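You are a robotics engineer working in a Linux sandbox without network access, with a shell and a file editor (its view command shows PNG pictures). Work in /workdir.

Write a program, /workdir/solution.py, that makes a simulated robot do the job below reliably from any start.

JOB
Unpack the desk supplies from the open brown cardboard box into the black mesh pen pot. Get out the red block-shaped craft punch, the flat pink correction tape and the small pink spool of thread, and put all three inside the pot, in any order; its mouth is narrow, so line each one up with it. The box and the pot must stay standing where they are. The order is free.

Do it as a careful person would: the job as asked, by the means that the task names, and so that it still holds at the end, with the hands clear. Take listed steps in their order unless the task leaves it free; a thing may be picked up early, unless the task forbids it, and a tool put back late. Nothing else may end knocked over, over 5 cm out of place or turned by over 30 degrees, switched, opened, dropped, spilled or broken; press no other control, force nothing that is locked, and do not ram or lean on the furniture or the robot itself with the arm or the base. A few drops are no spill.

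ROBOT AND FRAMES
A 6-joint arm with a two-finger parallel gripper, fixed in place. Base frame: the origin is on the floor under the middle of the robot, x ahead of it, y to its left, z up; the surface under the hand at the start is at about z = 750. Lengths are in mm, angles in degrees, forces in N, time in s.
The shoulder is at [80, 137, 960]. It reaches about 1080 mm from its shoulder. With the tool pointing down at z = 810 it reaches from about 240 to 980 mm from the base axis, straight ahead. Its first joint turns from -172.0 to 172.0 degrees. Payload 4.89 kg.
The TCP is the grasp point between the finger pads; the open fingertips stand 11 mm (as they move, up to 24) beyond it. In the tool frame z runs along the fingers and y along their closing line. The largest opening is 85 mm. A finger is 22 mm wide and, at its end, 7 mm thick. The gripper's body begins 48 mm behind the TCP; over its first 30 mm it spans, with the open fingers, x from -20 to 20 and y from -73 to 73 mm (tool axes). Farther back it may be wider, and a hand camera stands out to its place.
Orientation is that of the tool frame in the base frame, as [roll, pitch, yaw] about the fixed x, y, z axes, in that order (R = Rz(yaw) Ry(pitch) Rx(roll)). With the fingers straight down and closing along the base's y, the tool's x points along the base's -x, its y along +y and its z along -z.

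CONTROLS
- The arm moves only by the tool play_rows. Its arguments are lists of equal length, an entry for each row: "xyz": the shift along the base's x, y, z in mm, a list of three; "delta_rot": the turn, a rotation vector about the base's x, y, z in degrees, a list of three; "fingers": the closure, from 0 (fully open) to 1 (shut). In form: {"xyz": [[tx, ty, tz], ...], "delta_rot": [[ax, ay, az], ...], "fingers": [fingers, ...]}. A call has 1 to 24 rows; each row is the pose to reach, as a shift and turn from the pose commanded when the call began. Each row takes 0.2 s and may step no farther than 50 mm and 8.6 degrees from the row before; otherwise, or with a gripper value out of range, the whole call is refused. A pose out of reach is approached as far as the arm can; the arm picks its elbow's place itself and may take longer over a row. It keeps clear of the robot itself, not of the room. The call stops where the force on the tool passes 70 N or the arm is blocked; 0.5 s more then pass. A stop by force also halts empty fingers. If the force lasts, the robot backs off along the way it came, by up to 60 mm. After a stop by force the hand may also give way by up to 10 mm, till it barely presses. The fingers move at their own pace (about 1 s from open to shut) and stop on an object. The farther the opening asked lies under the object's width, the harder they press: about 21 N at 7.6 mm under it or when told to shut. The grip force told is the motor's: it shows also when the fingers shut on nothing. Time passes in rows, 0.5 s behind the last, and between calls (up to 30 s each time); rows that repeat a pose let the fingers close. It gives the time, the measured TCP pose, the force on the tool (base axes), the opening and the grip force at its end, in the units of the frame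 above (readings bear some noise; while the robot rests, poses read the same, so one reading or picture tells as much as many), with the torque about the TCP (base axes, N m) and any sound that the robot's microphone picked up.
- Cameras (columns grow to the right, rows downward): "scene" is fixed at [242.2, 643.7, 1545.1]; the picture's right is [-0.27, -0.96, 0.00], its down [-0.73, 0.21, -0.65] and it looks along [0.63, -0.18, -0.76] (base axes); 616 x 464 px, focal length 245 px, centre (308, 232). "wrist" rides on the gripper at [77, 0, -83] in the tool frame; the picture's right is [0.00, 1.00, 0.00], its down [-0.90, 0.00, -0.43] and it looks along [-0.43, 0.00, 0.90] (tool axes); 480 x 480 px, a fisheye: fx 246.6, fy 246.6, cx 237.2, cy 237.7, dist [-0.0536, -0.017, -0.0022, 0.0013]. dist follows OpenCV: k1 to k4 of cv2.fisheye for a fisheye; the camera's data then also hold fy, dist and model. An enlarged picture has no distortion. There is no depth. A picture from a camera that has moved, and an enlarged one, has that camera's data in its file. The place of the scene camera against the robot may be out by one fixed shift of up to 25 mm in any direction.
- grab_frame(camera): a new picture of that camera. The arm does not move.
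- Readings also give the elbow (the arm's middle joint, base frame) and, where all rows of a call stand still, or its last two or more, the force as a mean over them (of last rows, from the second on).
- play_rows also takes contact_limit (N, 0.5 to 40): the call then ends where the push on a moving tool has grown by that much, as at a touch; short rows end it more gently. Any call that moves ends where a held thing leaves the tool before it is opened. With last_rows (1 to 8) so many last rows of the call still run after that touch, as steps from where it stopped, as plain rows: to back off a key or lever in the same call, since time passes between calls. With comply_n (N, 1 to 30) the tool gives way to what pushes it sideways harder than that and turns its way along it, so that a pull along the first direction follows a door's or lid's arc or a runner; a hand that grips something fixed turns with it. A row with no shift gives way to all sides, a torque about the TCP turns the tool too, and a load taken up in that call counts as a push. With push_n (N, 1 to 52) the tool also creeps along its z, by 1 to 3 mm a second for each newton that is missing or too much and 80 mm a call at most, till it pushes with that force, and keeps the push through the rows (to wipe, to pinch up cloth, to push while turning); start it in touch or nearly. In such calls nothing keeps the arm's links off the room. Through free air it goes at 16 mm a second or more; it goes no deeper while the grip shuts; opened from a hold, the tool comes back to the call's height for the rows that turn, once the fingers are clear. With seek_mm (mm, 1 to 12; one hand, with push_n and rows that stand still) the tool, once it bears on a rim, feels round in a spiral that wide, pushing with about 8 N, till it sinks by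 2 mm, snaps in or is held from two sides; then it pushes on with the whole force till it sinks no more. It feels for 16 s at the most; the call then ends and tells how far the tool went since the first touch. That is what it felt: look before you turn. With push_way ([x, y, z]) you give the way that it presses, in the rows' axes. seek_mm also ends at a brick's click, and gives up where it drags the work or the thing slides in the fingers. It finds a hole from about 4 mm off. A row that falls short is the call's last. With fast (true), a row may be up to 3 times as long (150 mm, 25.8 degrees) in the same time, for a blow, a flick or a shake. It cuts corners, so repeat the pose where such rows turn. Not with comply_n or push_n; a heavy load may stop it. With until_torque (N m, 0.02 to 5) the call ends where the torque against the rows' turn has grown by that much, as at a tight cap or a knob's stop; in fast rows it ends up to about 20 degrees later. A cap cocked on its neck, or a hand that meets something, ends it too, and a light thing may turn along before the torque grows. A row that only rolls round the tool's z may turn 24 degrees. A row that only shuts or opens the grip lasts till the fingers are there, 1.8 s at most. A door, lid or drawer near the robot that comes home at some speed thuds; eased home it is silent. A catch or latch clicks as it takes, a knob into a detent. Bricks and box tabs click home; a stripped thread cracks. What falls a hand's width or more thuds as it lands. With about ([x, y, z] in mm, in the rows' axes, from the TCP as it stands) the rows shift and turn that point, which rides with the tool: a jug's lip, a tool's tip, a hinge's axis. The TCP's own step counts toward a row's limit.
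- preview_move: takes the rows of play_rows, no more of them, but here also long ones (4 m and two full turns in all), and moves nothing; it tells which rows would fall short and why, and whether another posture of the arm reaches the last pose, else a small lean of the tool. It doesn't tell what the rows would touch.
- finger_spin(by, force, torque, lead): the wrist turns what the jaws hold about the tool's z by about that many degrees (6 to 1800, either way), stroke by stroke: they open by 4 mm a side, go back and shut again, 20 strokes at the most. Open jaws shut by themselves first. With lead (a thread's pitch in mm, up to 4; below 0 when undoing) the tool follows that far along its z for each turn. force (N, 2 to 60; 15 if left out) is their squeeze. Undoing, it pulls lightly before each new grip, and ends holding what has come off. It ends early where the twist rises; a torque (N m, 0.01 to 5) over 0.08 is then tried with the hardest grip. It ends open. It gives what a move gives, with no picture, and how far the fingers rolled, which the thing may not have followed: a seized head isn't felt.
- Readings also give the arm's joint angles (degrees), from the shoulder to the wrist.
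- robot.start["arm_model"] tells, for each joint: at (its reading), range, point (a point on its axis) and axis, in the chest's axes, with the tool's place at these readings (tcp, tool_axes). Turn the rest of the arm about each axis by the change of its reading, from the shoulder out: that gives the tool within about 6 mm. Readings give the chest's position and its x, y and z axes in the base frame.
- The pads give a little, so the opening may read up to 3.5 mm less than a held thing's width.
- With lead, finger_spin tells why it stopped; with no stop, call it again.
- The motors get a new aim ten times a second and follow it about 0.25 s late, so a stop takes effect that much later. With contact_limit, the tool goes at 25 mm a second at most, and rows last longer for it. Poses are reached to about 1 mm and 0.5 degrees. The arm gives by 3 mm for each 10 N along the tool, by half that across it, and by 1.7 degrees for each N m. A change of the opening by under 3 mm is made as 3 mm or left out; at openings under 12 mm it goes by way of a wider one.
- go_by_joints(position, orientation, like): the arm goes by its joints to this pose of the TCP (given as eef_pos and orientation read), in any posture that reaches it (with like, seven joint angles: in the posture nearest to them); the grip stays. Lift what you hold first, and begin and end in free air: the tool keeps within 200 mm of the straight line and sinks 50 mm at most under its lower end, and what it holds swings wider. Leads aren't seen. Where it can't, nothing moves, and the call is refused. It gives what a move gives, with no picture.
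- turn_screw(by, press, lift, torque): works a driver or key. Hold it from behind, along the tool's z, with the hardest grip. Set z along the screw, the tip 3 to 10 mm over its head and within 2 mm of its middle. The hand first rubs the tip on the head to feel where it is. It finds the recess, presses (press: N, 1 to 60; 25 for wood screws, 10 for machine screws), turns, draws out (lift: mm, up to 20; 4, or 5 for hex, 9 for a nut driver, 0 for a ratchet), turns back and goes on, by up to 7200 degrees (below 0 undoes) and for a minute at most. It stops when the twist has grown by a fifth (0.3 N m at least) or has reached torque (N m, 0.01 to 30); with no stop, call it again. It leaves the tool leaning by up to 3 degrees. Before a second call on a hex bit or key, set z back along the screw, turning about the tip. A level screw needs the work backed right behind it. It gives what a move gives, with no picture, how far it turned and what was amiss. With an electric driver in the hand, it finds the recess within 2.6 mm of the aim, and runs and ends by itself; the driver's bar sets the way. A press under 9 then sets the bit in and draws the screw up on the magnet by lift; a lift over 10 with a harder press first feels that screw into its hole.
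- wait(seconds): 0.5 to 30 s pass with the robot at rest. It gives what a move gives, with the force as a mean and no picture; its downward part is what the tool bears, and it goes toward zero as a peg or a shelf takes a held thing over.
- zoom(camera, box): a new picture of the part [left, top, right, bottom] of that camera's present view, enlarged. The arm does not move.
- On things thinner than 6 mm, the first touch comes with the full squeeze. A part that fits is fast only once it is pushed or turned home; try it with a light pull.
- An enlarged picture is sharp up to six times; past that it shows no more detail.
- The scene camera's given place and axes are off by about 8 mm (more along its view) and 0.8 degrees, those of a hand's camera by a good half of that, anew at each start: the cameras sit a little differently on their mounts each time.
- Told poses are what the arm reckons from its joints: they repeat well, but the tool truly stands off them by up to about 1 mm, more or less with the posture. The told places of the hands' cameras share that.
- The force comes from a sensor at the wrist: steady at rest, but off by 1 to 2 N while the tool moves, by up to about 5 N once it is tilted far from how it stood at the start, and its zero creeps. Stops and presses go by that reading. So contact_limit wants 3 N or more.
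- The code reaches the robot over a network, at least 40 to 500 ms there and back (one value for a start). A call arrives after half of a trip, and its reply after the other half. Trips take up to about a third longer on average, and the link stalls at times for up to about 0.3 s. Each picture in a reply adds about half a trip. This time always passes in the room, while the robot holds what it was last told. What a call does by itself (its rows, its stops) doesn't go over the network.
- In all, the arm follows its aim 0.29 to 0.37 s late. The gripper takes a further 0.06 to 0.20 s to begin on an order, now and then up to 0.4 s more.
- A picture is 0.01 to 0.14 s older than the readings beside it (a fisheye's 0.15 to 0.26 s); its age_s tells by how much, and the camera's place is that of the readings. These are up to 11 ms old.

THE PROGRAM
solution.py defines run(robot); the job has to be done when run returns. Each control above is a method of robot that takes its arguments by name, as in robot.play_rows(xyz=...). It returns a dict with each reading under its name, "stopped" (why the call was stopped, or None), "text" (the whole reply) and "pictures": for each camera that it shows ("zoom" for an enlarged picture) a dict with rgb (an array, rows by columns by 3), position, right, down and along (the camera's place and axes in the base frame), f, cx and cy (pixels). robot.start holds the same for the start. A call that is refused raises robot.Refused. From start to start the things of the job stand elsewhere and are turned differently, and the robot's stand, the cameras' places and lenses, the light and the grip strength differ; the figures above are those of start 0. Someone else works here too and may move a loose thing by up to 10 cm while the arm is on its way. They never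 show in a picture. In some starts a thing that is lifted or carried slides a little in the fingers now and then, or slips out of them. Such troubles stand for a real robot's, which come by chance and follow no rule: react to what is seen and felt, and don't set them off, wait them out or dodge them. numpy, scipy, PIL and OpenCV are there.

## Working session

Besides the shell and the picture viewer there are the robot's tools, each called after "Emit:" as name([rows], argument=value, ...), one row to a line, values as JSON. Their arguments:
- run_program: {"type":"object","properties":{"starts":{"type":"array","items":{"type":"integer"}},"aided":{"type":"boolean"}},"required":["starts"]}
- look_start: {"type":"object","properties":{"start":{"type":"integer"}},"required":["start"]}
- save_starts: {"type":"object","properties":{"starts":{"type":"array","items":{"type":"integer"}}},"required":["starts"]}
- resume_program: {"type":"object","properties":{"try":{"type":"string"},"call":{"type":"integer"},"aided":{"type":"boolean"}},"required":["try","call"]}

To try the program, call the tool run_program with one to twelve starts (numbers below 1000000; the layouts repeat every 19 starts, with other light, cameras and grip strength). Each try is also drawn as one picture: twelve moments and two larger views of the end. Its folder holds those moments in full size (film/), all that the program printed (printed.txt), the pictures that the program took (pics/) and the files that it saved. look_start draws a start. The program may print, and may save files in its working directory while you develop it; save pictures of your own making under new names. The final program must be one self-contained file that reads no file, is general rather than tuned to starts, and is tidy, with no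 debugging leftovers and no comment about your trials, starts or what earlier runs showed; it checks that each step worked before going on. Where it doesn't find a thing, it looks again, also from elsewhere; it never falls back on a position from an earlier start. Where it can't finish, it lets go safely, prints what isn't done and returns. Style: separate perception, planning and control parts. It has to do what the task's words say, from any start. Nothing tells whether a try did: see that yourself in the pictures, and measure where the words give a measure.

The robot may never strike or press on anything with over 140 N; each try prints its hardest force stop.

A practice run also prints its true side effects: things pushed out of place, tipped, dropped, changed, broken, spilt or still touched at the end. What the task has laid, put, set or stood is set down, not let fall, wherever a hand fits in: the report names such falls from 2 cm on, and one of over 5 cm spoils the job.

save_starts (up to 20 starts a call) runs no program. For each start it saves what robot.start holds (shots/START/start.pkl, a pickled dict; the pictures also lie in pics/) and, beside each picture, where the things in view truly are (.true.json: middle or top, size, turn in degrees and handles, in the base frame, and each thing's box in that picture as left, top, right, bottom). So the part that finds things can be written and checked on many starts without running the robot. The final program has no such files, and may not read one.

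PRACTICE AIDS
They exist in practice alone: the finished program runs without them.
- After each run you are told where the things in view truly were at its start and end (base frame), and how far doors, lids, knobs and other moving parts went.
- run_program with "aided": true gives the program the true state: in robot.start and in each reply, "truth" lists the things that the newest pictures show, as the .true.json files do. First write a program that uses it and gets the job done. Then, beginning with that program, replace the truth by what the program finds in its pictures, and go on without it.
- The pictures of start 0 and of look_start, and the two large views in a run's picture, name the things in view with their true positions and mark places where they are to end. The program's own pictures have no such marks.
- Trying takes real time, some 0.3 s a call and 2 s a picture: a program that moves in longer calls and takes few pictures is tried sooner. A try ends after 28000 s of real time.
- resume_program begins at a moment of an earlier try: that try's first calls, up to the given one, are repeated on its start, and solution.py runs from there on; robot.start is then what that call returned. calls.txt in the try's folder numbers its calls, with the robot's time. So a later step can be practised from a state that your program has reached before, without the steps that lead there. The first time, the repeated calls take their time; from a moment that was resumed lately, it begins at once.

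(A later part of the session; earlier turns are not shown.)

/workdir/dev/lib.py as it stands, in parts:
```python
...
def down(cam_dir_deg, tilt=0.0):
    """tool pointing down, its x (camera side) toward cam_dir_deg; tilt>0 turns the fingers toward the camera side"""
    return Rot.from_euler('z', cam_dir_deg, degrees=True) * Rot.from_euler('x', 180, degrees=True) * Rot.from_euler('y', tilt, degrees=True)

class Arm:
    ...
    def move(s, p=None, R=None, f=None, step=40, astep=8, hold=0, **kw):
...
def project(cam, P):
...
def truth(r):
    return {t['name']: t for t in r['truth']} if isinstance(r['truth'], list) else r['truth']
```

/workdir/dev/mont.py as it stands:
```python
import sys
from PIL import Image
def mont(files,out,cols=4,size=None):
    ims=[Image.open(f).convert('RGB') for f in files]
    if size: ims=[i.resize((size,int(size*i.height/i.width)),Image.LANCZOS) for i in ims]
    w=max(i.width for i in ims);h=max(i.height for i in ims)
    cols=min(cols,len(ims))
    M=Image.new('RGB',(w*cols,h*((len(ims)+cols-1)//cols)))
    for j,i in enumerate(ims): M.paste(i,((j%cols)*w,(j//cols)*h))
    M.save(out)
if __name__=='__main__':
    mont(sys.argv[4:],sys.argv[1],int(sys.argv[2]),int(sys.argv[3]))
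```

View /tmp/a.png

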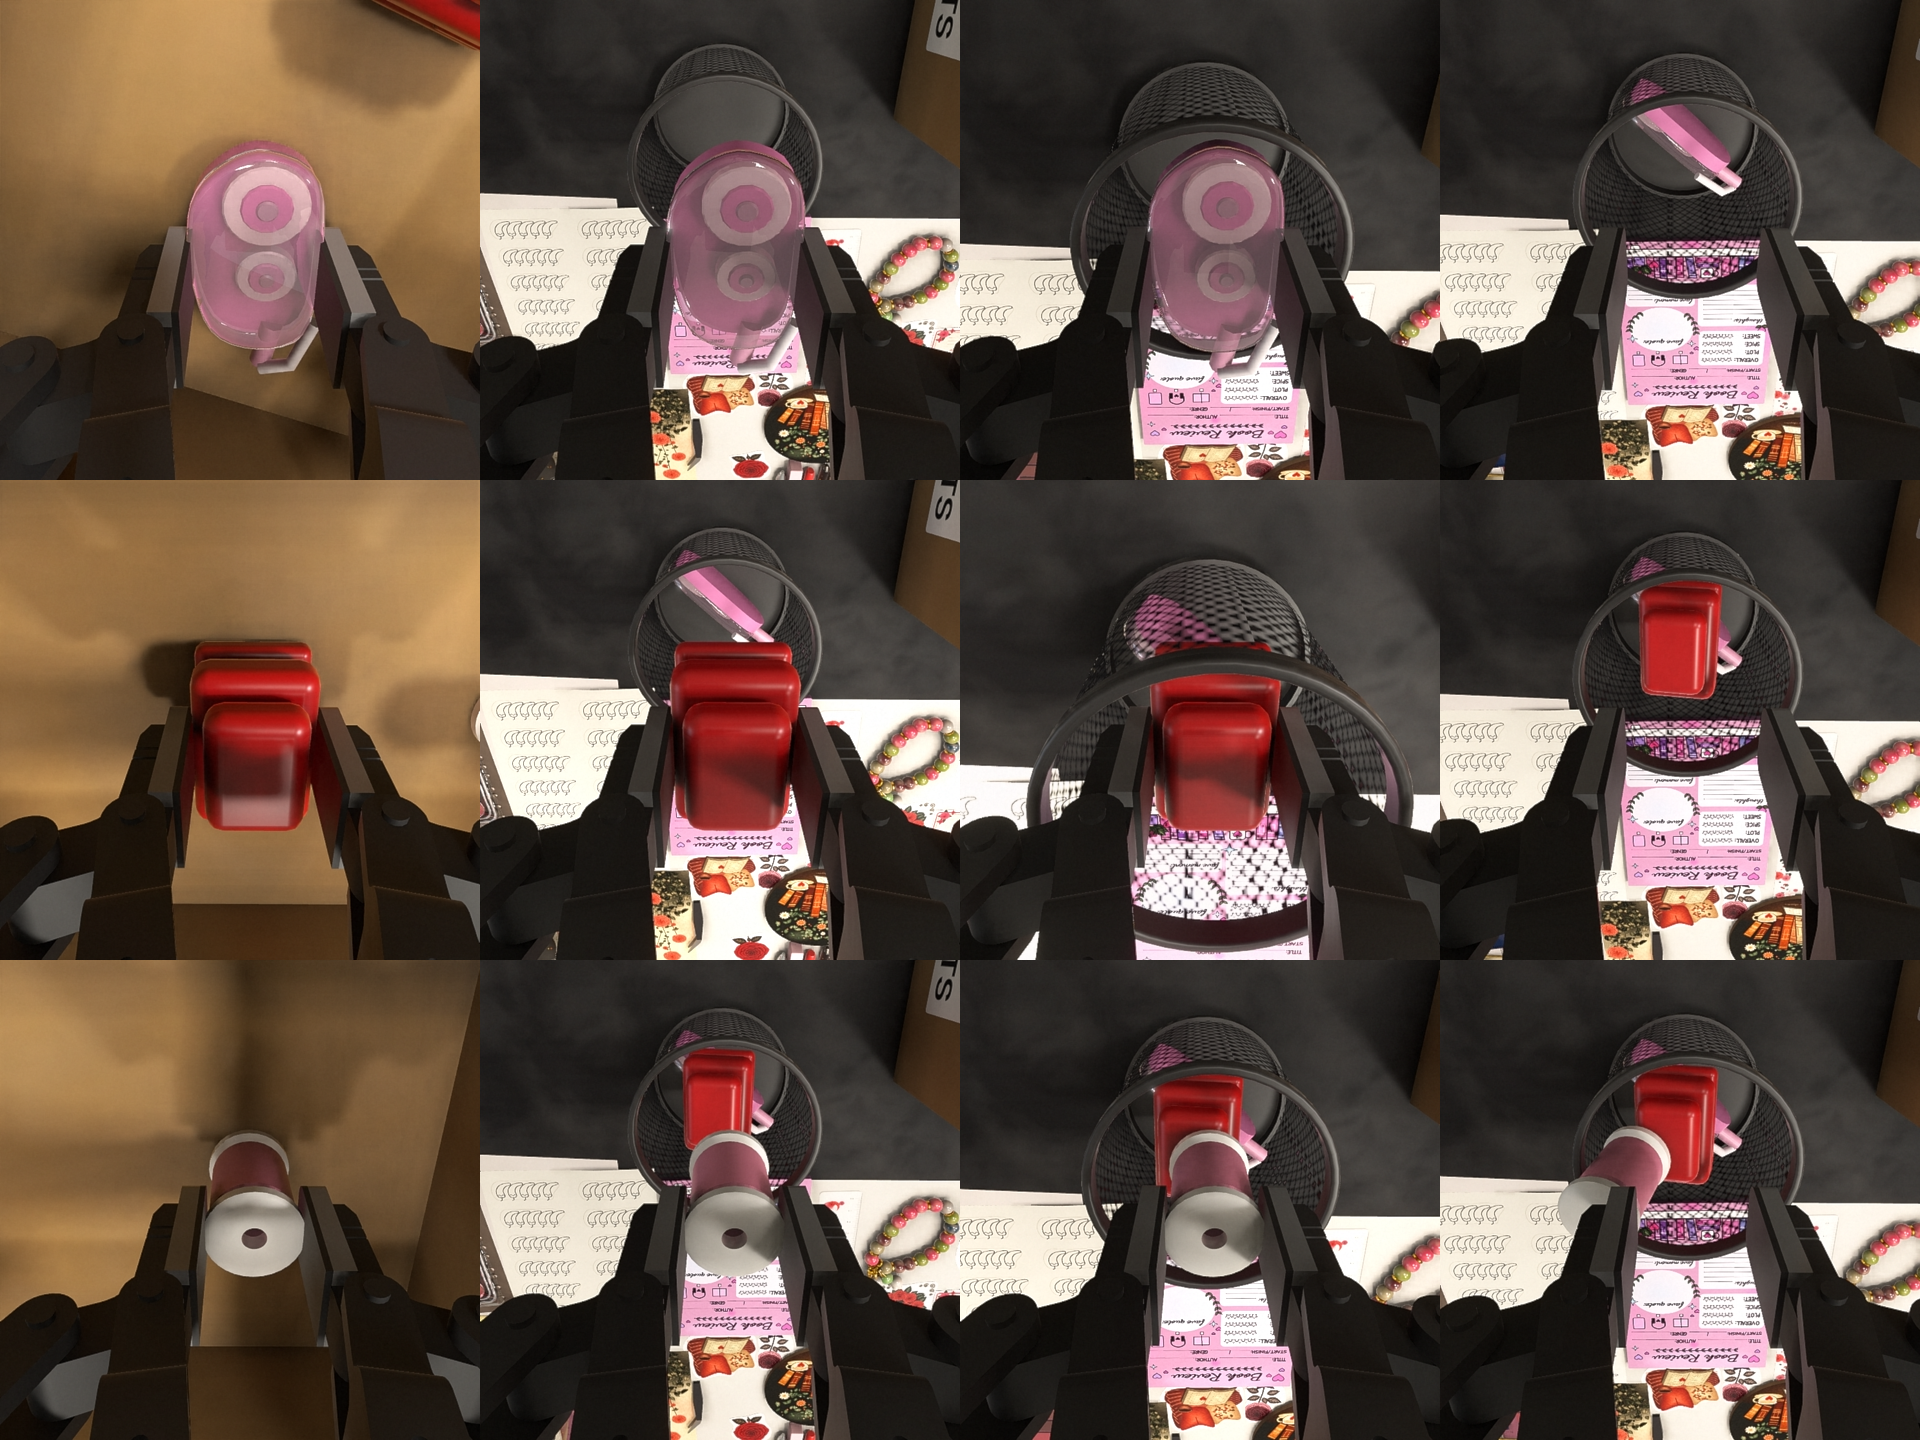

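```bash
cd /workdir; cat > dev/e5.py <<'EOF'
def F(w): return float(np.clip(1-w/85.,0,1))
def show(robot,tag='',names=('correction tape','craft punch','thread spool','pen pot','sachets stock box'),zoom=True):
    g=robot.zoom(camera='wrist',box=[130,150,350,370]) if zoom else robot.grab_frame(camera='wrist'); T=truth(g)
    print('  ',tag,' | '.join(f"{n[:4]} {[int(v) for v in T[n]['centre']]} y{T[n]['yaw']:.0f} t{T[n]['tilt']}" for n in names if n in T))
    return T
def pick(robot,a,name,xy,dz,dyaw,w,tilt=0,along=0):
  for k in range(3):
    a.move([*xy,930],f=F(w+14))
    t=show(robot,'far',zoom=False)[name]
    for j in range(3):
        xy=np.array(t['centre'][:2])
        yaw=(t['yaw']+270+dyaw)%360
        R=down(yaw,tilt); z=R.apply([0,0,1])
        g=np.array([*(xy+along*np.array([np.cos(np.radians(yaw)),np.sin(np.radians(yaw))])),t['foot_top_z'][0]+dz])
        p=g-z*(23-7)
        a.move([p[0],p[1],930],R)
        a.move(p+[0,0,50],step=20)
        t2=show(robot,'near').get(name,t)
        if np.linalg.norm(np.array(t2['centre'])-t['centre'])<2: break
        print('MOVED',name,t['centre'],t2['centre']); t=t2
        a.move([p[0],p[1],930])
    o=a.move(p,step=5,contact_limit=4)
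    if o['stopped']: continue
    o=a.move(f=1,hold=2); print(name,'grip',o['grip_width'],o['gripper_force'],o['contact_force'],o['eef_pos'],o['t'])
    o=a.move([p[0],p[1],930],step=20,hold=2); print('lift',o['grip_width'],o['t'])
    if o['grip_width']>10: break
  return o['grip_width'], R.inv().apply(g-p)
def place(robot,a,xy,yaw,held,z,tilt=0,ox=0):
    w,g=held
    o=a.move([*xy,930],down(yaw,tilt))
    xy=show(robot,'over')['pen pot']['centre'][:2]
    off=a.R.apply(g)+[ox,0,0]
    a.move(np.array([*xy,885])-off)
    o=a.move(np.array([*xy,z])-off,step=4,contact_limit=3); print('down',o['eef_pos'],o['contact_force'],o['grip_width'])
    show(robot,'in')
    o=a.move(f=F(w+4.5),hold=4); print('open',o['grip_width'],o.get('heard'))
    a.move(a.p+[0,0,70],step=10)
    a.move([*xy,915],down(yaw))
    show(robot,'out')
def run(robot):
    a = Arm(robot)
    T=truth(robot.start)
    c=T['pen pot']['centre'][:2]; b=np.array(T['craft punch']['centre'][:2])
    a.move([*b,930],down(180))
    w=pick(robot,a,'craft punch',b,21,0,34)
    place(robot,a,c,180,w,816.5)
    w=pick(robot,a,'correction tape',b-[0,90],12,113,36,tilt=25,along=1)
    place(robot,a,c,180,w,817)
    w=pick(robot,a,'thread spool',b+[0,85],26,-90,28,tilt=45)
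    place(robot,a,c,180,w,825,tilt=-25)
    robot.zoom(camera='scene',box=[int(v) for v in np.r_[project(robot.start['pictures']['scene'],[*c,800])[0]-[40,30],project(robot.start['pictures']['scene'],[*c,800])[0]+[40,30]]])
EOF
cat dev/lib.py dev/e5.py > solution.py
```

```text
(no output)
```

Emit:
run_program(starts=[0,1,3], aided=true)

```text
start 0: the program ran to its end; ended at 84 s after 53 calls; force stops 0; side effects: none; picture: runs/007_start0/film.png
truly, at the start (base frame, mm): correction tape middle [640.0, 110.0, 760.0], turned -90.0 degrees; pen pot middle [730.0, -64.0, 799.0], turned -145.0 degrees; craft punch middle [640.0, 200.0, 765.0], turned -90.0 degrees; thread spool middle [640.0, 285.0, 774.0], turned -90.0 degrees; sachets stock box middle [640.0, 200.0, 808.0], turned 0.0 degrees; punch button middle [638.0, 200.0, 785.0], slid to -0.0 (shut 0.0, open 6.0); bead bracelet middle [860.0, 76.0, 755.0], turned -90.0 degrees; reading sticker middle [868.0, 144.0, 750.0], turned -90.0 degrees; blossom note pack middle [867.0, 219.0, 751.0], turned -90.0 degrees; review notepad middle [879.0, -52.0, 752.0], turned -89.0 degrees; flower ruler middle [901.0, 24.0, 751.0], turned -89.0 degrees
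truly, at the end (base frame, mm): correction tape middle [732.0, -61.0, 798.0], turned 157.0 degrees; pen pot middle [731.0, -64.0, 799.0], turned -145.0 degrees; craft punch middle [731.0, -57.0, 766.0], turned -78.0 degrees; thread spool middle [732.0, -63.0, 820.0], turned -90.0 degrees; punch button middle [729.0, -58.0, 785.0], slid to -0.0 (shut 0.0, open 6.0); review notepad middle [879.0, -52.0, 752.0], turned -89.0 degrees; bead bracelet middle [860.0, 76.0, 755.0], turned -90.0 degrees; chilli sticker sheet middle [889.0, -170.0, 750.0], its own corners [[798.0, -110.0, 750.0], [801.0, -233.0, 751.0], [979.0, -230.0, 750.0], [977.0, -107.0, 750.0]], 100% lying open; flower ruler middle [901.0, 24.0, 751.0], turned -89.0 degrees; bouquet sticker middle [926.0, 84.0, 750.0], turned -90.0 degrees; reading sticker middle [868.0, 144.0, 750.0], turned -90.0 degrees; dark rose sticker middle [979.0, -15.0, 750.0], turned -90.0 degrees; cushion sticker middle [985.0, -62.0, 750.0], turned -90.0 degrees; sachets stock box middle [640.0, 200.0, 808.0], turned 0.0 degrees; eye patch sachet middle [870.0, -285.0, 754.0], turned -85.0 degrees; library card sticker middle [927.0, 139.0, 750.0], turned -90.0 degrees
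truly, parts that move: punch button slides from 0 (shut) to 6 (open) mm: -0 at the start, -0 to -0 on the way, -0 at the end
0 | sach [640, 200, 808] y0 t0
open 39.2 None
   out corr [640, 110, 760] y-90 t0 | craf [730, -57, 766] y-77 t0 | thre [640, 285, 774] y-90 t0 | pen  [730, -64, 799] y-145 t0 | sach [640, 200, 808] y0 t0
   far corr [640, 110, 760] y-90 t0 | craf [730, -57, 766] y-77 t0 | thre [640, 285, 774] y-90 t0 | pen  [730, -64, 799] y-145 t0 | sach [640, 200, 808] y0 t0
   near corr [640, 110, 760] y-90 t0 | craf [730, -57, 766] y-77 t0 | thre [640, 285, 774] y-90 t0 | pen  [730, -64, 799] y-145 t0 | sach [640, 200, 808] y0 t0
correction tape grip 34.8 20.7 [-1.2, 0.3, 0.0] [637.5, 114.9, 779.8] 38.5
lift 34.8 41.2
   over corr [732, -63, 910] y155 t25 | craf [730, -57, 766] y-77 t0 | thre [640, 285, 774] y-90 t0 | pen  [730, -64, 799] y-145 t0 | sach [640, 200, 808] y0 t0
STOP stopped in row 12: the force on the tool changed by as much as was asked; the commanded pose now lies on the row's line, as far along as the tool got [729.9, -64.5, 861.3] [-0.4, 0.1, -0.7] None
down [729.9, -64.5, 861.3] [-0.4, 0.1, -0.7] 34.8
   in corr [733, -63, 841] y155 t27 | craf [731, -57, 766] y-78 t0 | thre [640, 285, 774] y-90 t0 | pen  [731, -64, 799] y-145 t0 | sach [640, 200, 808] y0 t0
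open 39.6 None
   out corr [733, -61, 798] y157 t0 | craf [731, -57, 766] y-78 t0 | thre [640, 285, 774] y-90 t0 | pen  [731, -64, 799] y-145 t0 | sach [640, 200, 808] y0 t0
   far corr [733, -61, 798] y157 t0 | craf [731, -57, 766] y-78 t0 | thre [640, 285, 774] y-90 t0 | pen  [731, -64, 799] y-145 t0 | sach [640, 200, 808] y0 t0
   near corr [733, -61, 798] y157 t0 | craf [731, -57, 766] y-78 t0 | thre [640, 285, 774] y-90 t0 | pen  [731, -64, 799] y-145 t0 | sach [640, 200, 808] y0 t0
thread spool grip 27.6 20.8 [1.7, 0.1, 1.9] [639.9, 274.3, 790.0] 66.9
lift 27.6 69.5
   over corr [733, -61, 798] y157 t0 | craf [731, -57, 766] y-78 t0 | thre [741, -64, 915] y0 t70 | pen  [731, -64, 799] y-145 t0 | sach [640, 200, 808] y0 t0
STOP stopped in row 15: the force on the tool changed by as much as was asked; the commanded pose now lies on the row's line, as far along as the tool got [724.4, -63.3, 840.6] [0.1, 0.1, 0.8] None
down [724.4, -63.3, 840.6] [0.1, 0.1, 0.8] 27.6
   in corr [733, -61, 799] y157 t1 | craf [731, -57, 766] y-78 t0 | thre [735, -63, 825] y0 t70 | pen  [731, -64, 799] y-145 t0 | sach [640, 200, 808] y0 t0
open 32.4 None
   out corr [732, -61, 798] y157 t0 | craf [731, -57, 766] y-78 t0 | thre [732, -63, 820] y-90 t90 | pen  [731, -64, 799] y-145 t0 | sach [640, 200, 808] y0 t0

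start 1: the program ran to its end; ended at 108 s after 53 calls; force stops 0; side effects: none; picture: runs/007_start1/film.png
truly, at the start (base frame, mm): correction tape middle [640.0, 110.0, 760.0], turned -90.0 degrees; pen pot middle [660.0, -354.0, 799.0], turned -150.0 degrees; craft punch middle [640.0, 200.0, 765.0], turned -90.0 degrees; thread spool middle [640.0, 285.0, 774.0], turned -90.0 degrees; sachets stock box middle [640.0, 200.0, 808.0], turned 0.0 degrees; punch button middle [638.0, 200.0, 785.0], slid to -0.0 (shut 0.0, open 6.0)
truly, at the end (base frame, mm): correction tape middle [661.0, -352.0, 802.0], turned 157.0 degrees; pen pot middle [660.0, -354.0, 799.0], turned -150.0 degrees; craft punch middle [653.0, -353.0, 766.0], turned -87.0 degrees; thread spool middle [648.0, -354.0, 820.0], turned -168.0 degrees; punch button middle [651.0, -353.0, 785.0], slid to -0.0 (shut 0.0, open 6.0); eye patch sachet middle [870.0, -285.0, 754.0], turned -85.0 degrees; face mask sachet middle [879.0, -375.0, 751.0], turned -88.0 degrees; chilli sticker sheet middle [889.0, -170.0, 750.0], its own corners [[798.0, -110.0, 750.0], [801.0, -233.0, 751.0], [979.0, -230.0, 750.0], [977.0, -107.0, 750.0]], 100% lying open; lip mask sachet middle [992.0, -285.0, 752.0], turned -89.0 degrees; towel bear middle [1024.0, -397.0, 772.0]; review notepad middle [879.0, -52.0, 752.0], turned -89.0 degrees; shower steamer middle [1046.0, -326.0, 760.0], turned -90.0 degrees; heart powder puff middle [1083.0, -311.0, 781.0], turned -90.0 degrees
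truly, parts that move: punch button slides from 0 (shut) to 6 (open) mm: -0 at the start, -0 to -0 on the way, -0 at the end
0 | pen  [660, -354, 799] y-150 t0
down [660.2, -354.3, 832.4] [0.0, -0.3, -0.4] 34.0
   in corr [640, 110, 760] y-90 t0 | craf [660, -355, 808] y-90 t0 | thre [640, 285, 774] y-90 t0 | pen  [660, -354, 799] y-150 t0
open 38.9 None
   out corr [640, 110, 760] y-90 t0 | craf [653, -353, 766] y-87 t0 | thre [640, 285, 774] y-90 t0 | pen  [660, -354, 799] y-150 t0
   far corr [640, 110, 760] y-90 t0 | craf [653, -353, 766] y-87 t0 | thre [640, 285, 774] y-90 t0 | pen  [660, -354, 799] y-150 t0 | sach [640, 200, 808] y0 t0
   near corr [640, 110, 760] y-90 t0 | craf [653, -353, 766] y-87 t0 | thre [640, 285, 774] y-90 t0 | pen  [660, -354, 799] y-150 t0 | sach [640, 200, 808] y0 t0
correction tape grip 34.8 32.7 [-1.5, 2.5, 0.5] [637.4, 115.2, 779.4] 50.7
lift 34.8 53.7
   over corr [663, -354, 910] y155 t25 | craf [653, -353, 766] y-87 t0 | thre [640, 285, 774] y-90 t0 | pen  [660, -354, 799] y-150 t0
STOP stopped in row 12: the force on the tool changed by as much as was asked; the commanded pose now lies on the row's line, as far along as the tool got [660.2, -354.2, 861.5] [-0.2, 0.2, -0.1] None
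down [660.2, -354.2, 861.5] [-0.2, 0.2, -0.1] 34.8
   in corr [663, -354, 842] y155 t25 | craf [653, -353, 766] y-87 t0 | thre [640, 285, 774] y-90 t0 | pen  [660, -354, 799] y-150 t0
open 39.2 None
   out corr [661, -352, 805] y157 t15 | craf [653, -353, 766] y-87 t0 | thre [640, 285, 774] y-90 t0 | pen  [660, -354, 799] y-150 t0
   far corr [661, -352, 805] y157 t15 | craf [653, -353, 766] y-87 t0 | thre [640, 285, 774] y-90 t0 | pen  [660, -354, 799] y-150 t0 | sach [640, 200, 808] y0 t0
   near craf [653, -353, 766] y-87 t0 | thre [640, 285, 774] y-90 t0 | pen  [660, -354, 799] y-150 t0 | sach [640, 200, 808] y0 t0
thread spool grip 27.5 32.5 [2.9, -4.2, 0.4] [639.9, 273.9, 790.6] 86.3
lift 27.5 89.2
   over corr [661, -352, 805] y157 t15 | craf [653, -353, 766] y-87 t0 | thre [671, -355, 914] y-1 t70 | pen  [660, -354, 799] y-150 t0
STOP stopped in row 15: the force on the tool changed by as much as was asked; the commanded pose now lies on the row's line, as far along as the tool got [653.5, -353.7, 849.9] [-0.5, 0.3, -2.0] None
down [653.5, -353.7, 849.9] [-0.5, 0.3, -2.0] 27.5
   in corr [661, -352, 802] y157 t9 | craf [653, -353, 766] y-87 t0 | thre [665, -354, 835] y-1 t72 | pen  [660, -354, 799] y-150 t0
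open 32.1 None
   out corr [661, -352, 802] y157 t9 | craf [653, -353, 766] y-87 t0 | thre [648, -354, 820] y-168 t104 | pen  [660, -354, 799] y-150 t0

start 3: the program ran to its end; ended at 175 s after 97 calls; force stops 0; side effects: stock box was pushed out of place; pen pot was pushed out of place; pen pot is still touched; stock box was to be left alone; picture: runs/007_start3/film.png
truly, at the start (base frame, mm): correction tape middle [690.0, 60.0, 760.0], turned -90.0 degrees; pen pot middle [594.0, -244.0, 799.0], turned 92.0 degrees; craft punch middle [690.0, 150.0, 765.0], turned -90.0 degrees; thread spool middle [690.0, 235.0, 774.0], turned -90.0 degrees; sachets stock box middle [690.0, 150.0, 808.0], turned 0.0 degrees; punch button middle [688.0, 150.0, 785.0], slid to -0.0 (shut 0.0, open 6.0)
truly, at the end (base frame, mm): correction tape middle [583.0, -242.0, 861.0], turned 156.0 degrees; pen pot middle [582.0, -246.0, 863.0], turned 93.0 degrees; craft punch middle [563.0, -247.0, 835.0], turned -84.0 degrees; thread spool middle [678.0, 91.0, 767.0], turned 178.0 degrees; punch button middle [569.0, -247.0, 853.0], slid to -0.0 (shut 0.0, open 6.0); sachets stock box middle [673.0, 57.0, 808.0], turned 0.0 degrees; eye patch sachet middle [920.0, -335.0, 754.0], turned -85.0 degrees; chilli sticker sheet middle [939.0, -220.0, 750.0], its own corners [[848.0, -160.0, 750.0], [851.0, -283.0, 751.0], [1030.0, -280.0, 750.0], [1027.0, -156.0, 750.0]], 100% lying open; review notepad middle [929.0, -102.0, 752.0], turned -89.0 degrees; tube cap middle [971.0, -275.0, 764.0], turned 87.0 degrees; face mask sachet middle [929.0, -424.0, 751.0], turned -88.0 degrees; bead bracelet middle [910.0, 26.0, 755.0], turned -90.0 degrees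; flower ruler middle [951.0, -26.0, 751.0], turned -89.0 degrees
truly, parts that move: punch button slides from 0 (shut) to 6 (open) mm: -0 at the start, -0 to -0 on the way, -0 at the end
.1 None
   out corr [601, -241, 798] y156 t0 | craf [592, -246, 766] y-85 t0 | thre [690, 235, 774] y-90 t0 | pen  [599, -245, 799] y92 t0 | sach [690, 150, 808] y0 t0
   far corr [601, -241, 798] y156 t0 | craf [592, -246, 766] y-85 t0 | thre [690, 235, 774] y-90 t0 | pen  [599, -245, 799] y92 t0 | sach [690, 150, 808] y0 t0
   near corr [601, -241, 798] y156 t0 | craf [592, -246, 766] y-85 t0 | thre [690, 235, 774] y-90 t0 | pen  [599, -245, 799] y92 t0 | sach [690, 150, 808] y0 t0
thread spool grip 27.7 20.8 [0.9, 0.7, -1.2] [690.1, 223.8, 790.8] 137.6
STOP stopped in row 9: the held thing left the tool; the commanded pose is now the measured one [689.3, 223.8, 930.7] [0.8, 1.0, -2.7] None
lift 0.0 139.8
   far corr [601, -241, 798] y156 t0 | craf [592, -246, 766] y-85 t0 | thre [686, 168, 767] y-2 t90 | pen  [599, -245, 799] y92 t0 | sach [690, 150, 808] y0 t0
   near corr [601, -241, 798] y156 t0 | craf [592, -246, 766] y-85 t0 | thre [686, 168, 767] y-2 t90 | pen  [599, -245, 799] y92 t0 | sach [690, 150, 808] y0 t0
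STOP stopped in row 2: the force on the tool changed by as much as was asked; the commanded pose now lies on the row's line, as far along as the tool got [697.3, 167.4, 836.1] [0.2, 0.8, 1.0] None
   far corr [601, -241, 798] y156 t0 | craf [592, -246, 766] y-85 t0 | thre [685, 168, 767] y-2 t90 | pen  [599, -245, 799] y92 t0 | sach [689, 150, 808] y0 t0
   near corr [601, -241, 798] y156 t0 | craf [592, -246, 766] y-85 t0 | thre [685, 168, 767] y-2 t90 | pen  [599, -245, 799] y92 t0 | sach [689, 150, 808] y0 t0
STOP stopped in row 3: the force on the tool changed by as much as was asked; the commanded pose now lies on the row's line, as far along as the tool got [696.3, 167.5, 836.1] [0.5, 0.5, 0.0] None
   over corr [601, -241, 798] y156 t0 | craf [592, -246, 766] y-85 t0 | thre [678, 91, 767] y178 t90 | pen  [599, -245, 799] y92 t0 | sach [673, 57, 808] y0 t0
STOP stopped in row 14: the force on the tool changed by as much as was asked; the commanded pose now lies on the row's line, as far along as the tool got [592.6, -244.6, 853.0] [0.0, -0.2, -0.7] None
down [592.6, -244.6, 853.0] [0.0, -0.2, -0.7] 41.4
   in corr [599, -241, 798] y156 t0 | craf [590, -246, 766] y-85 t0 | thre [678, 91, 767] y178 t90 | pen  [597, -245, 799] y92 t0 | sach [673, 57, 808] y0 t0
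open 44.1 None
   out corr [583, -242, 861] y156 t22 | craf [563, -247, 835] y-84 t22 | thre [678, 91, 767] y178 t90 | pen  [582, -246, 863] y93 t22 | sach [673, 57, 808] y0 t0
```

```bash
cd /workdir; cut -c1-190 runs/007_start3/printed.txt | sed 's/the force on the tool changed by as much as was asked; the commanded pose now lies on the row.s line, as far along as the tool got/TOUCH/' | head -32;  python3 dev/mont.py /tmp/a.png 5 400 $(ls runs/007_start1/pics/*zoom.png)
```

```text
   far corr [690, 60, 760] y-90 t0 | craf [690, 150, 765] y-90 t0 | thre [690, 235, 774] y-90 t0 | pen  [594, -244, 799] y92 t0 | sach [690, 150, 808] y0 t0
   near corr [690, 60, 760] y-90 t0 | craf [690, 150, 765] y-90 t0 | thre [690, 235, 774] y-90 t0 | pen  [594, -244, 799] y92 t0 | sach [690, 150, 808] y0 t0
craft punch grip 33.8 21.0 [0.5, -0.3, 0.9] [689.7, 150.1, 790.2] 13.3
STOP stopped in row 8: the held thing left the tool; the commanded pose is now the measured one [690.0, 150.3, 930.1] [-0.1, -0.3, -0.3] None
lift 0.0 15.6
   far corr [690, 60, 760] y-90 t0 | craf [688, 150, 765] y-93 t0 | thre [690, 235, 774] y-90 t0 | pen  [594, -244, 799] y92 t0 | sach [690, 150, 808] y0 t0
   near corr [690, 60, 760] y-90 t0 | craf [688, 150, 765] y-93 t0 | thre [690, 235, 774] y-90 t0 | pen  [594, -244, 799] y92 t0 | sach [690, 150, 808] y0 t0
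craft punch grip 0.0 15.9 [-0.1, -0.5, 0.8] [688.5, 149.5, 789.7] 27.0
lift 0.0 29.7
   far corr [690, 60, 760] y-90 t0 | craf [639, 216, 765] y-93 t0 | thre [690, 235, 774] y-90 t0 | pen  [594, -244, 799] y92 t0 | sach [690, 150, 808] y0 t0
   near corr [690, 60, 760] y-90 t0 | craf [639, 216, 765] y-93 t0 | thre [690, 235, 774] y-90 t0 | pen  [594, -244, 799] y92 t0 | sach [690, 150, 808] y0 t0
craft punch grip 33.8 20.8 [-0.1, 0.2, 1.0] [639.3, 216.0, 790.4] 41.0
lift 33.8 43.8
   over corr [690, 60, 760] y-90 t0 | craf [593, -245, 898] y-90 t0 | thre [690, 235, 774] y-90 t0 | pen  [594, -244, 799] y92 t0 | sach [690, 150, 808] y0 t0
down [594.7, -244.3, 832.4] [0.1, -0.5, -0.3] 33.8
   in corr [690, 60, 760] y-90 t0 | craf [594, -245, 801] y-90 t0 | thre [690, 235, 774] y-90 t0 | pen  [594, -244, 799] y92 t0 | sach [690, 150, 808] y0 t0
open 38.0 None
   out corr [690, 60, 760] y-90 t0 | craf [589, -245, 766] y-84 t0 | thre [690, 235, 774] y-90 t0 | pen  [594, -245, 799] y92 t0 | sach [690, 150, 808] y0 t0
   far corr [690, 60, 760] y-90 t0 | craf [589, -245, 766] y-84 t0 | thre [690, 235, 774] y-90 t0 | pen  [594, -245, 799] y92 t0 | sach [690, 150, 808] y0 t0
   near corr [690, 60, 760] y-90 t0 | craf [589, -245, 766] y-84 t0 | thre [690, 235, 774] y-90 t0 | pen  [594, -245, 799] y92 t0 | sach [690, 150, 808] y0 t0
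correction tape grip 35.0 21.0 [-0.3, -0.3, 1.6] [688.3, 64.6, 779.5] 76.3
STOP stopped in row 10: the held thing left the tool; the commanded pose is now the measured one [687.6, 64.8, 929.4] [-0.5, -1.6, 0.3] thud
lift 0.0 79.0
   far corr [685, 64, 760] y-89 t0 | craf [589, -245, 766] y-84 t0 | thre [690, 235, 774] y-90 t0 | pen  [594, -245, 799] y92 t0 | sach [690, 150, 808] y0 t0
   near corr [685, 64, 760] y-89 t0 | craf [589, -245, 766] y-84 t0 | thre [690, 235, 774] y-90 t0 | pen  [594, -245, 799] y92 t0 | sach [690, 150, 808] y0 t0
correction tape grip 35.0 20.2 [-0.7, -1.3, 1.1] [683.3, 69.4, 779.6] 90.2
STOP stopped in row 6: the held thing left the tool; the commanded pose is now the measured one [682.4, 69.4, 890.4] [-0.6, -0.9, 0.7] None
lift 0.0 92.2
   far corr [685, 69, 760] y-89 t0 | craf [589, -245, 766] y-84 t0 | thre [690, 235, 774] y-90 t0 | pen  [594, -245, 799] y92 t0 | sach [690, 150, 808] y0 t0
   near corr [685, 69, 760] y-89 t0 | craf [589, -245, 766] y-84 t0 | thre [690, 235, 774] y-90 t0 | pen  [594, -245, 799] y92 t0 | sach [690, 150, 808] y0 t0
correction tape grip 35.0 20.6 [-0.2, -0.6, 1.4] [683.1, 74.5, 779.6] 102.8
lift 35.0 105.7
```

View /tmp/a.png

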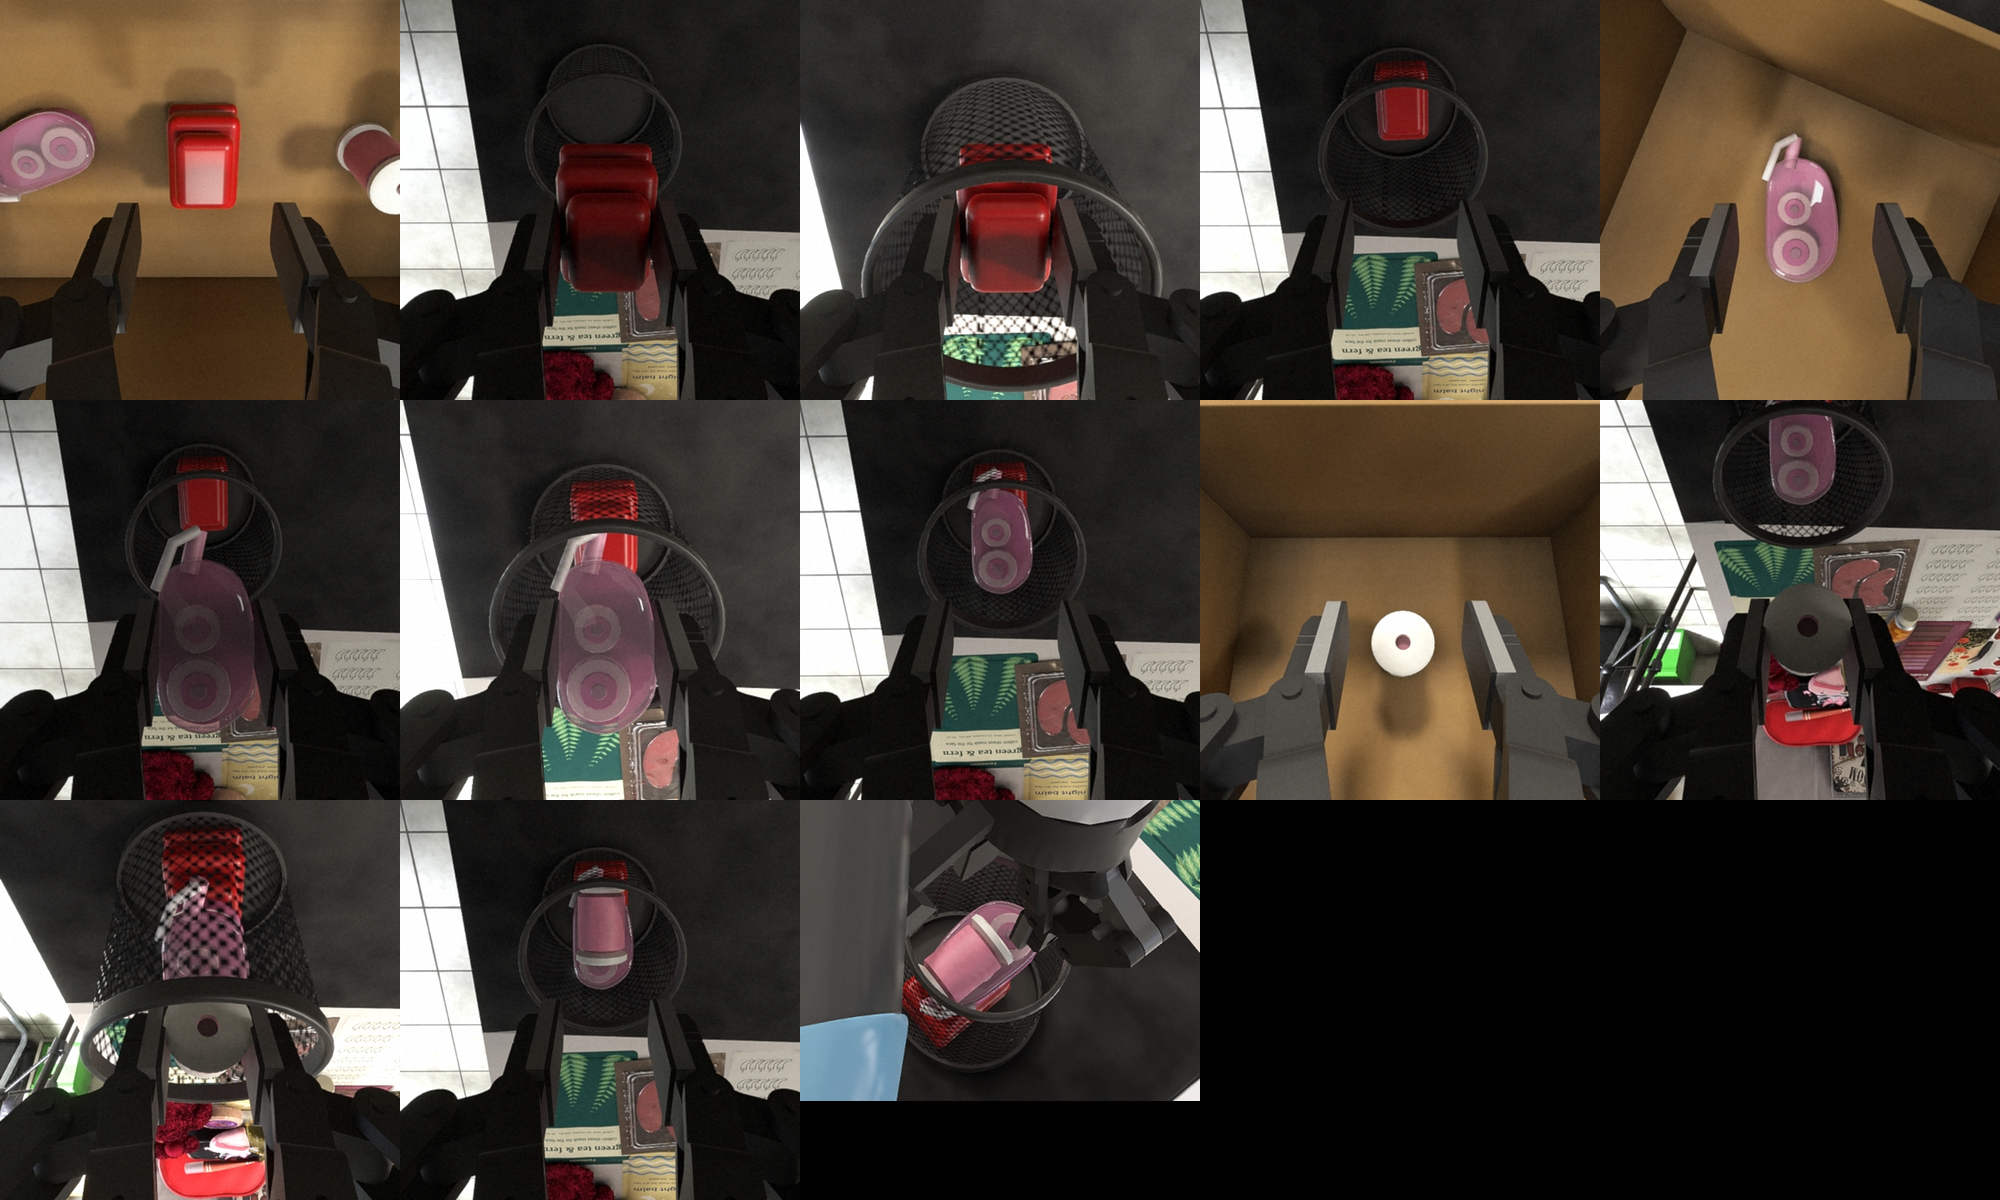

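```bash
cd /workdir; cat > dev/e6.py <<'EOF'
def F(w): return float(np.clip(1-w/85.,0,1))
def run(robot):
    a = Arm(robot); log=[]
    def snap(tag,box=None):
        g=robot.zoom(camera='wrist',box=box) if box else robot.grab_frame(camera='wrist')
        log.append(dict(tag=tag,cam=g['pictures']['zoom' if box else 'wrist'],truth=g['truth'],read={k:v for k,v in a.last.items() if k not in('pictures','truth')}))
        return truth(g)
    T=truth(robot.start)
    c=np.array(T['pen pot']['centre'][:2]); b=np.array(T['thread spool']['centre'][:2])-[0,85]
    a.move([*(b+[50,0]),1020],down(180),hold=2); snap('box')
    a.move([*(b+[-20,0]),890],hold=2); snap('fingers85',[117,160,357,400])
    a.move(f=F(30),hold=4); snap('fingers30',[117,160,357,400])
    a.move([*(b+[40,0]),930],f=0,hold=2); snap('items',[87,20,387,320])
    a.move([*(b+[0,-60]),930],down(90),hold=2); snap('items90',[87,20,387,320])
    a.move([*(b+[0,60]),930],down(270),hold=2); snap('items270',[87,20,387,320])
    a.move([*(b+[60,-400]),1000],down(180),hold=2); snap('table')
    a.move([*(c+[0,40]),920],down(270),f=F(34),hold=2); snap('pot',[107,60,367,320])
    a.move([*c,880],hold=2); snap('potnear',[107,100,367,360])
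    pickle.dump(log,open('log.pkl','wb'))
EOF
cat dev/lib.py dev/e6.py > solution.py
```

```text
(no output)
```

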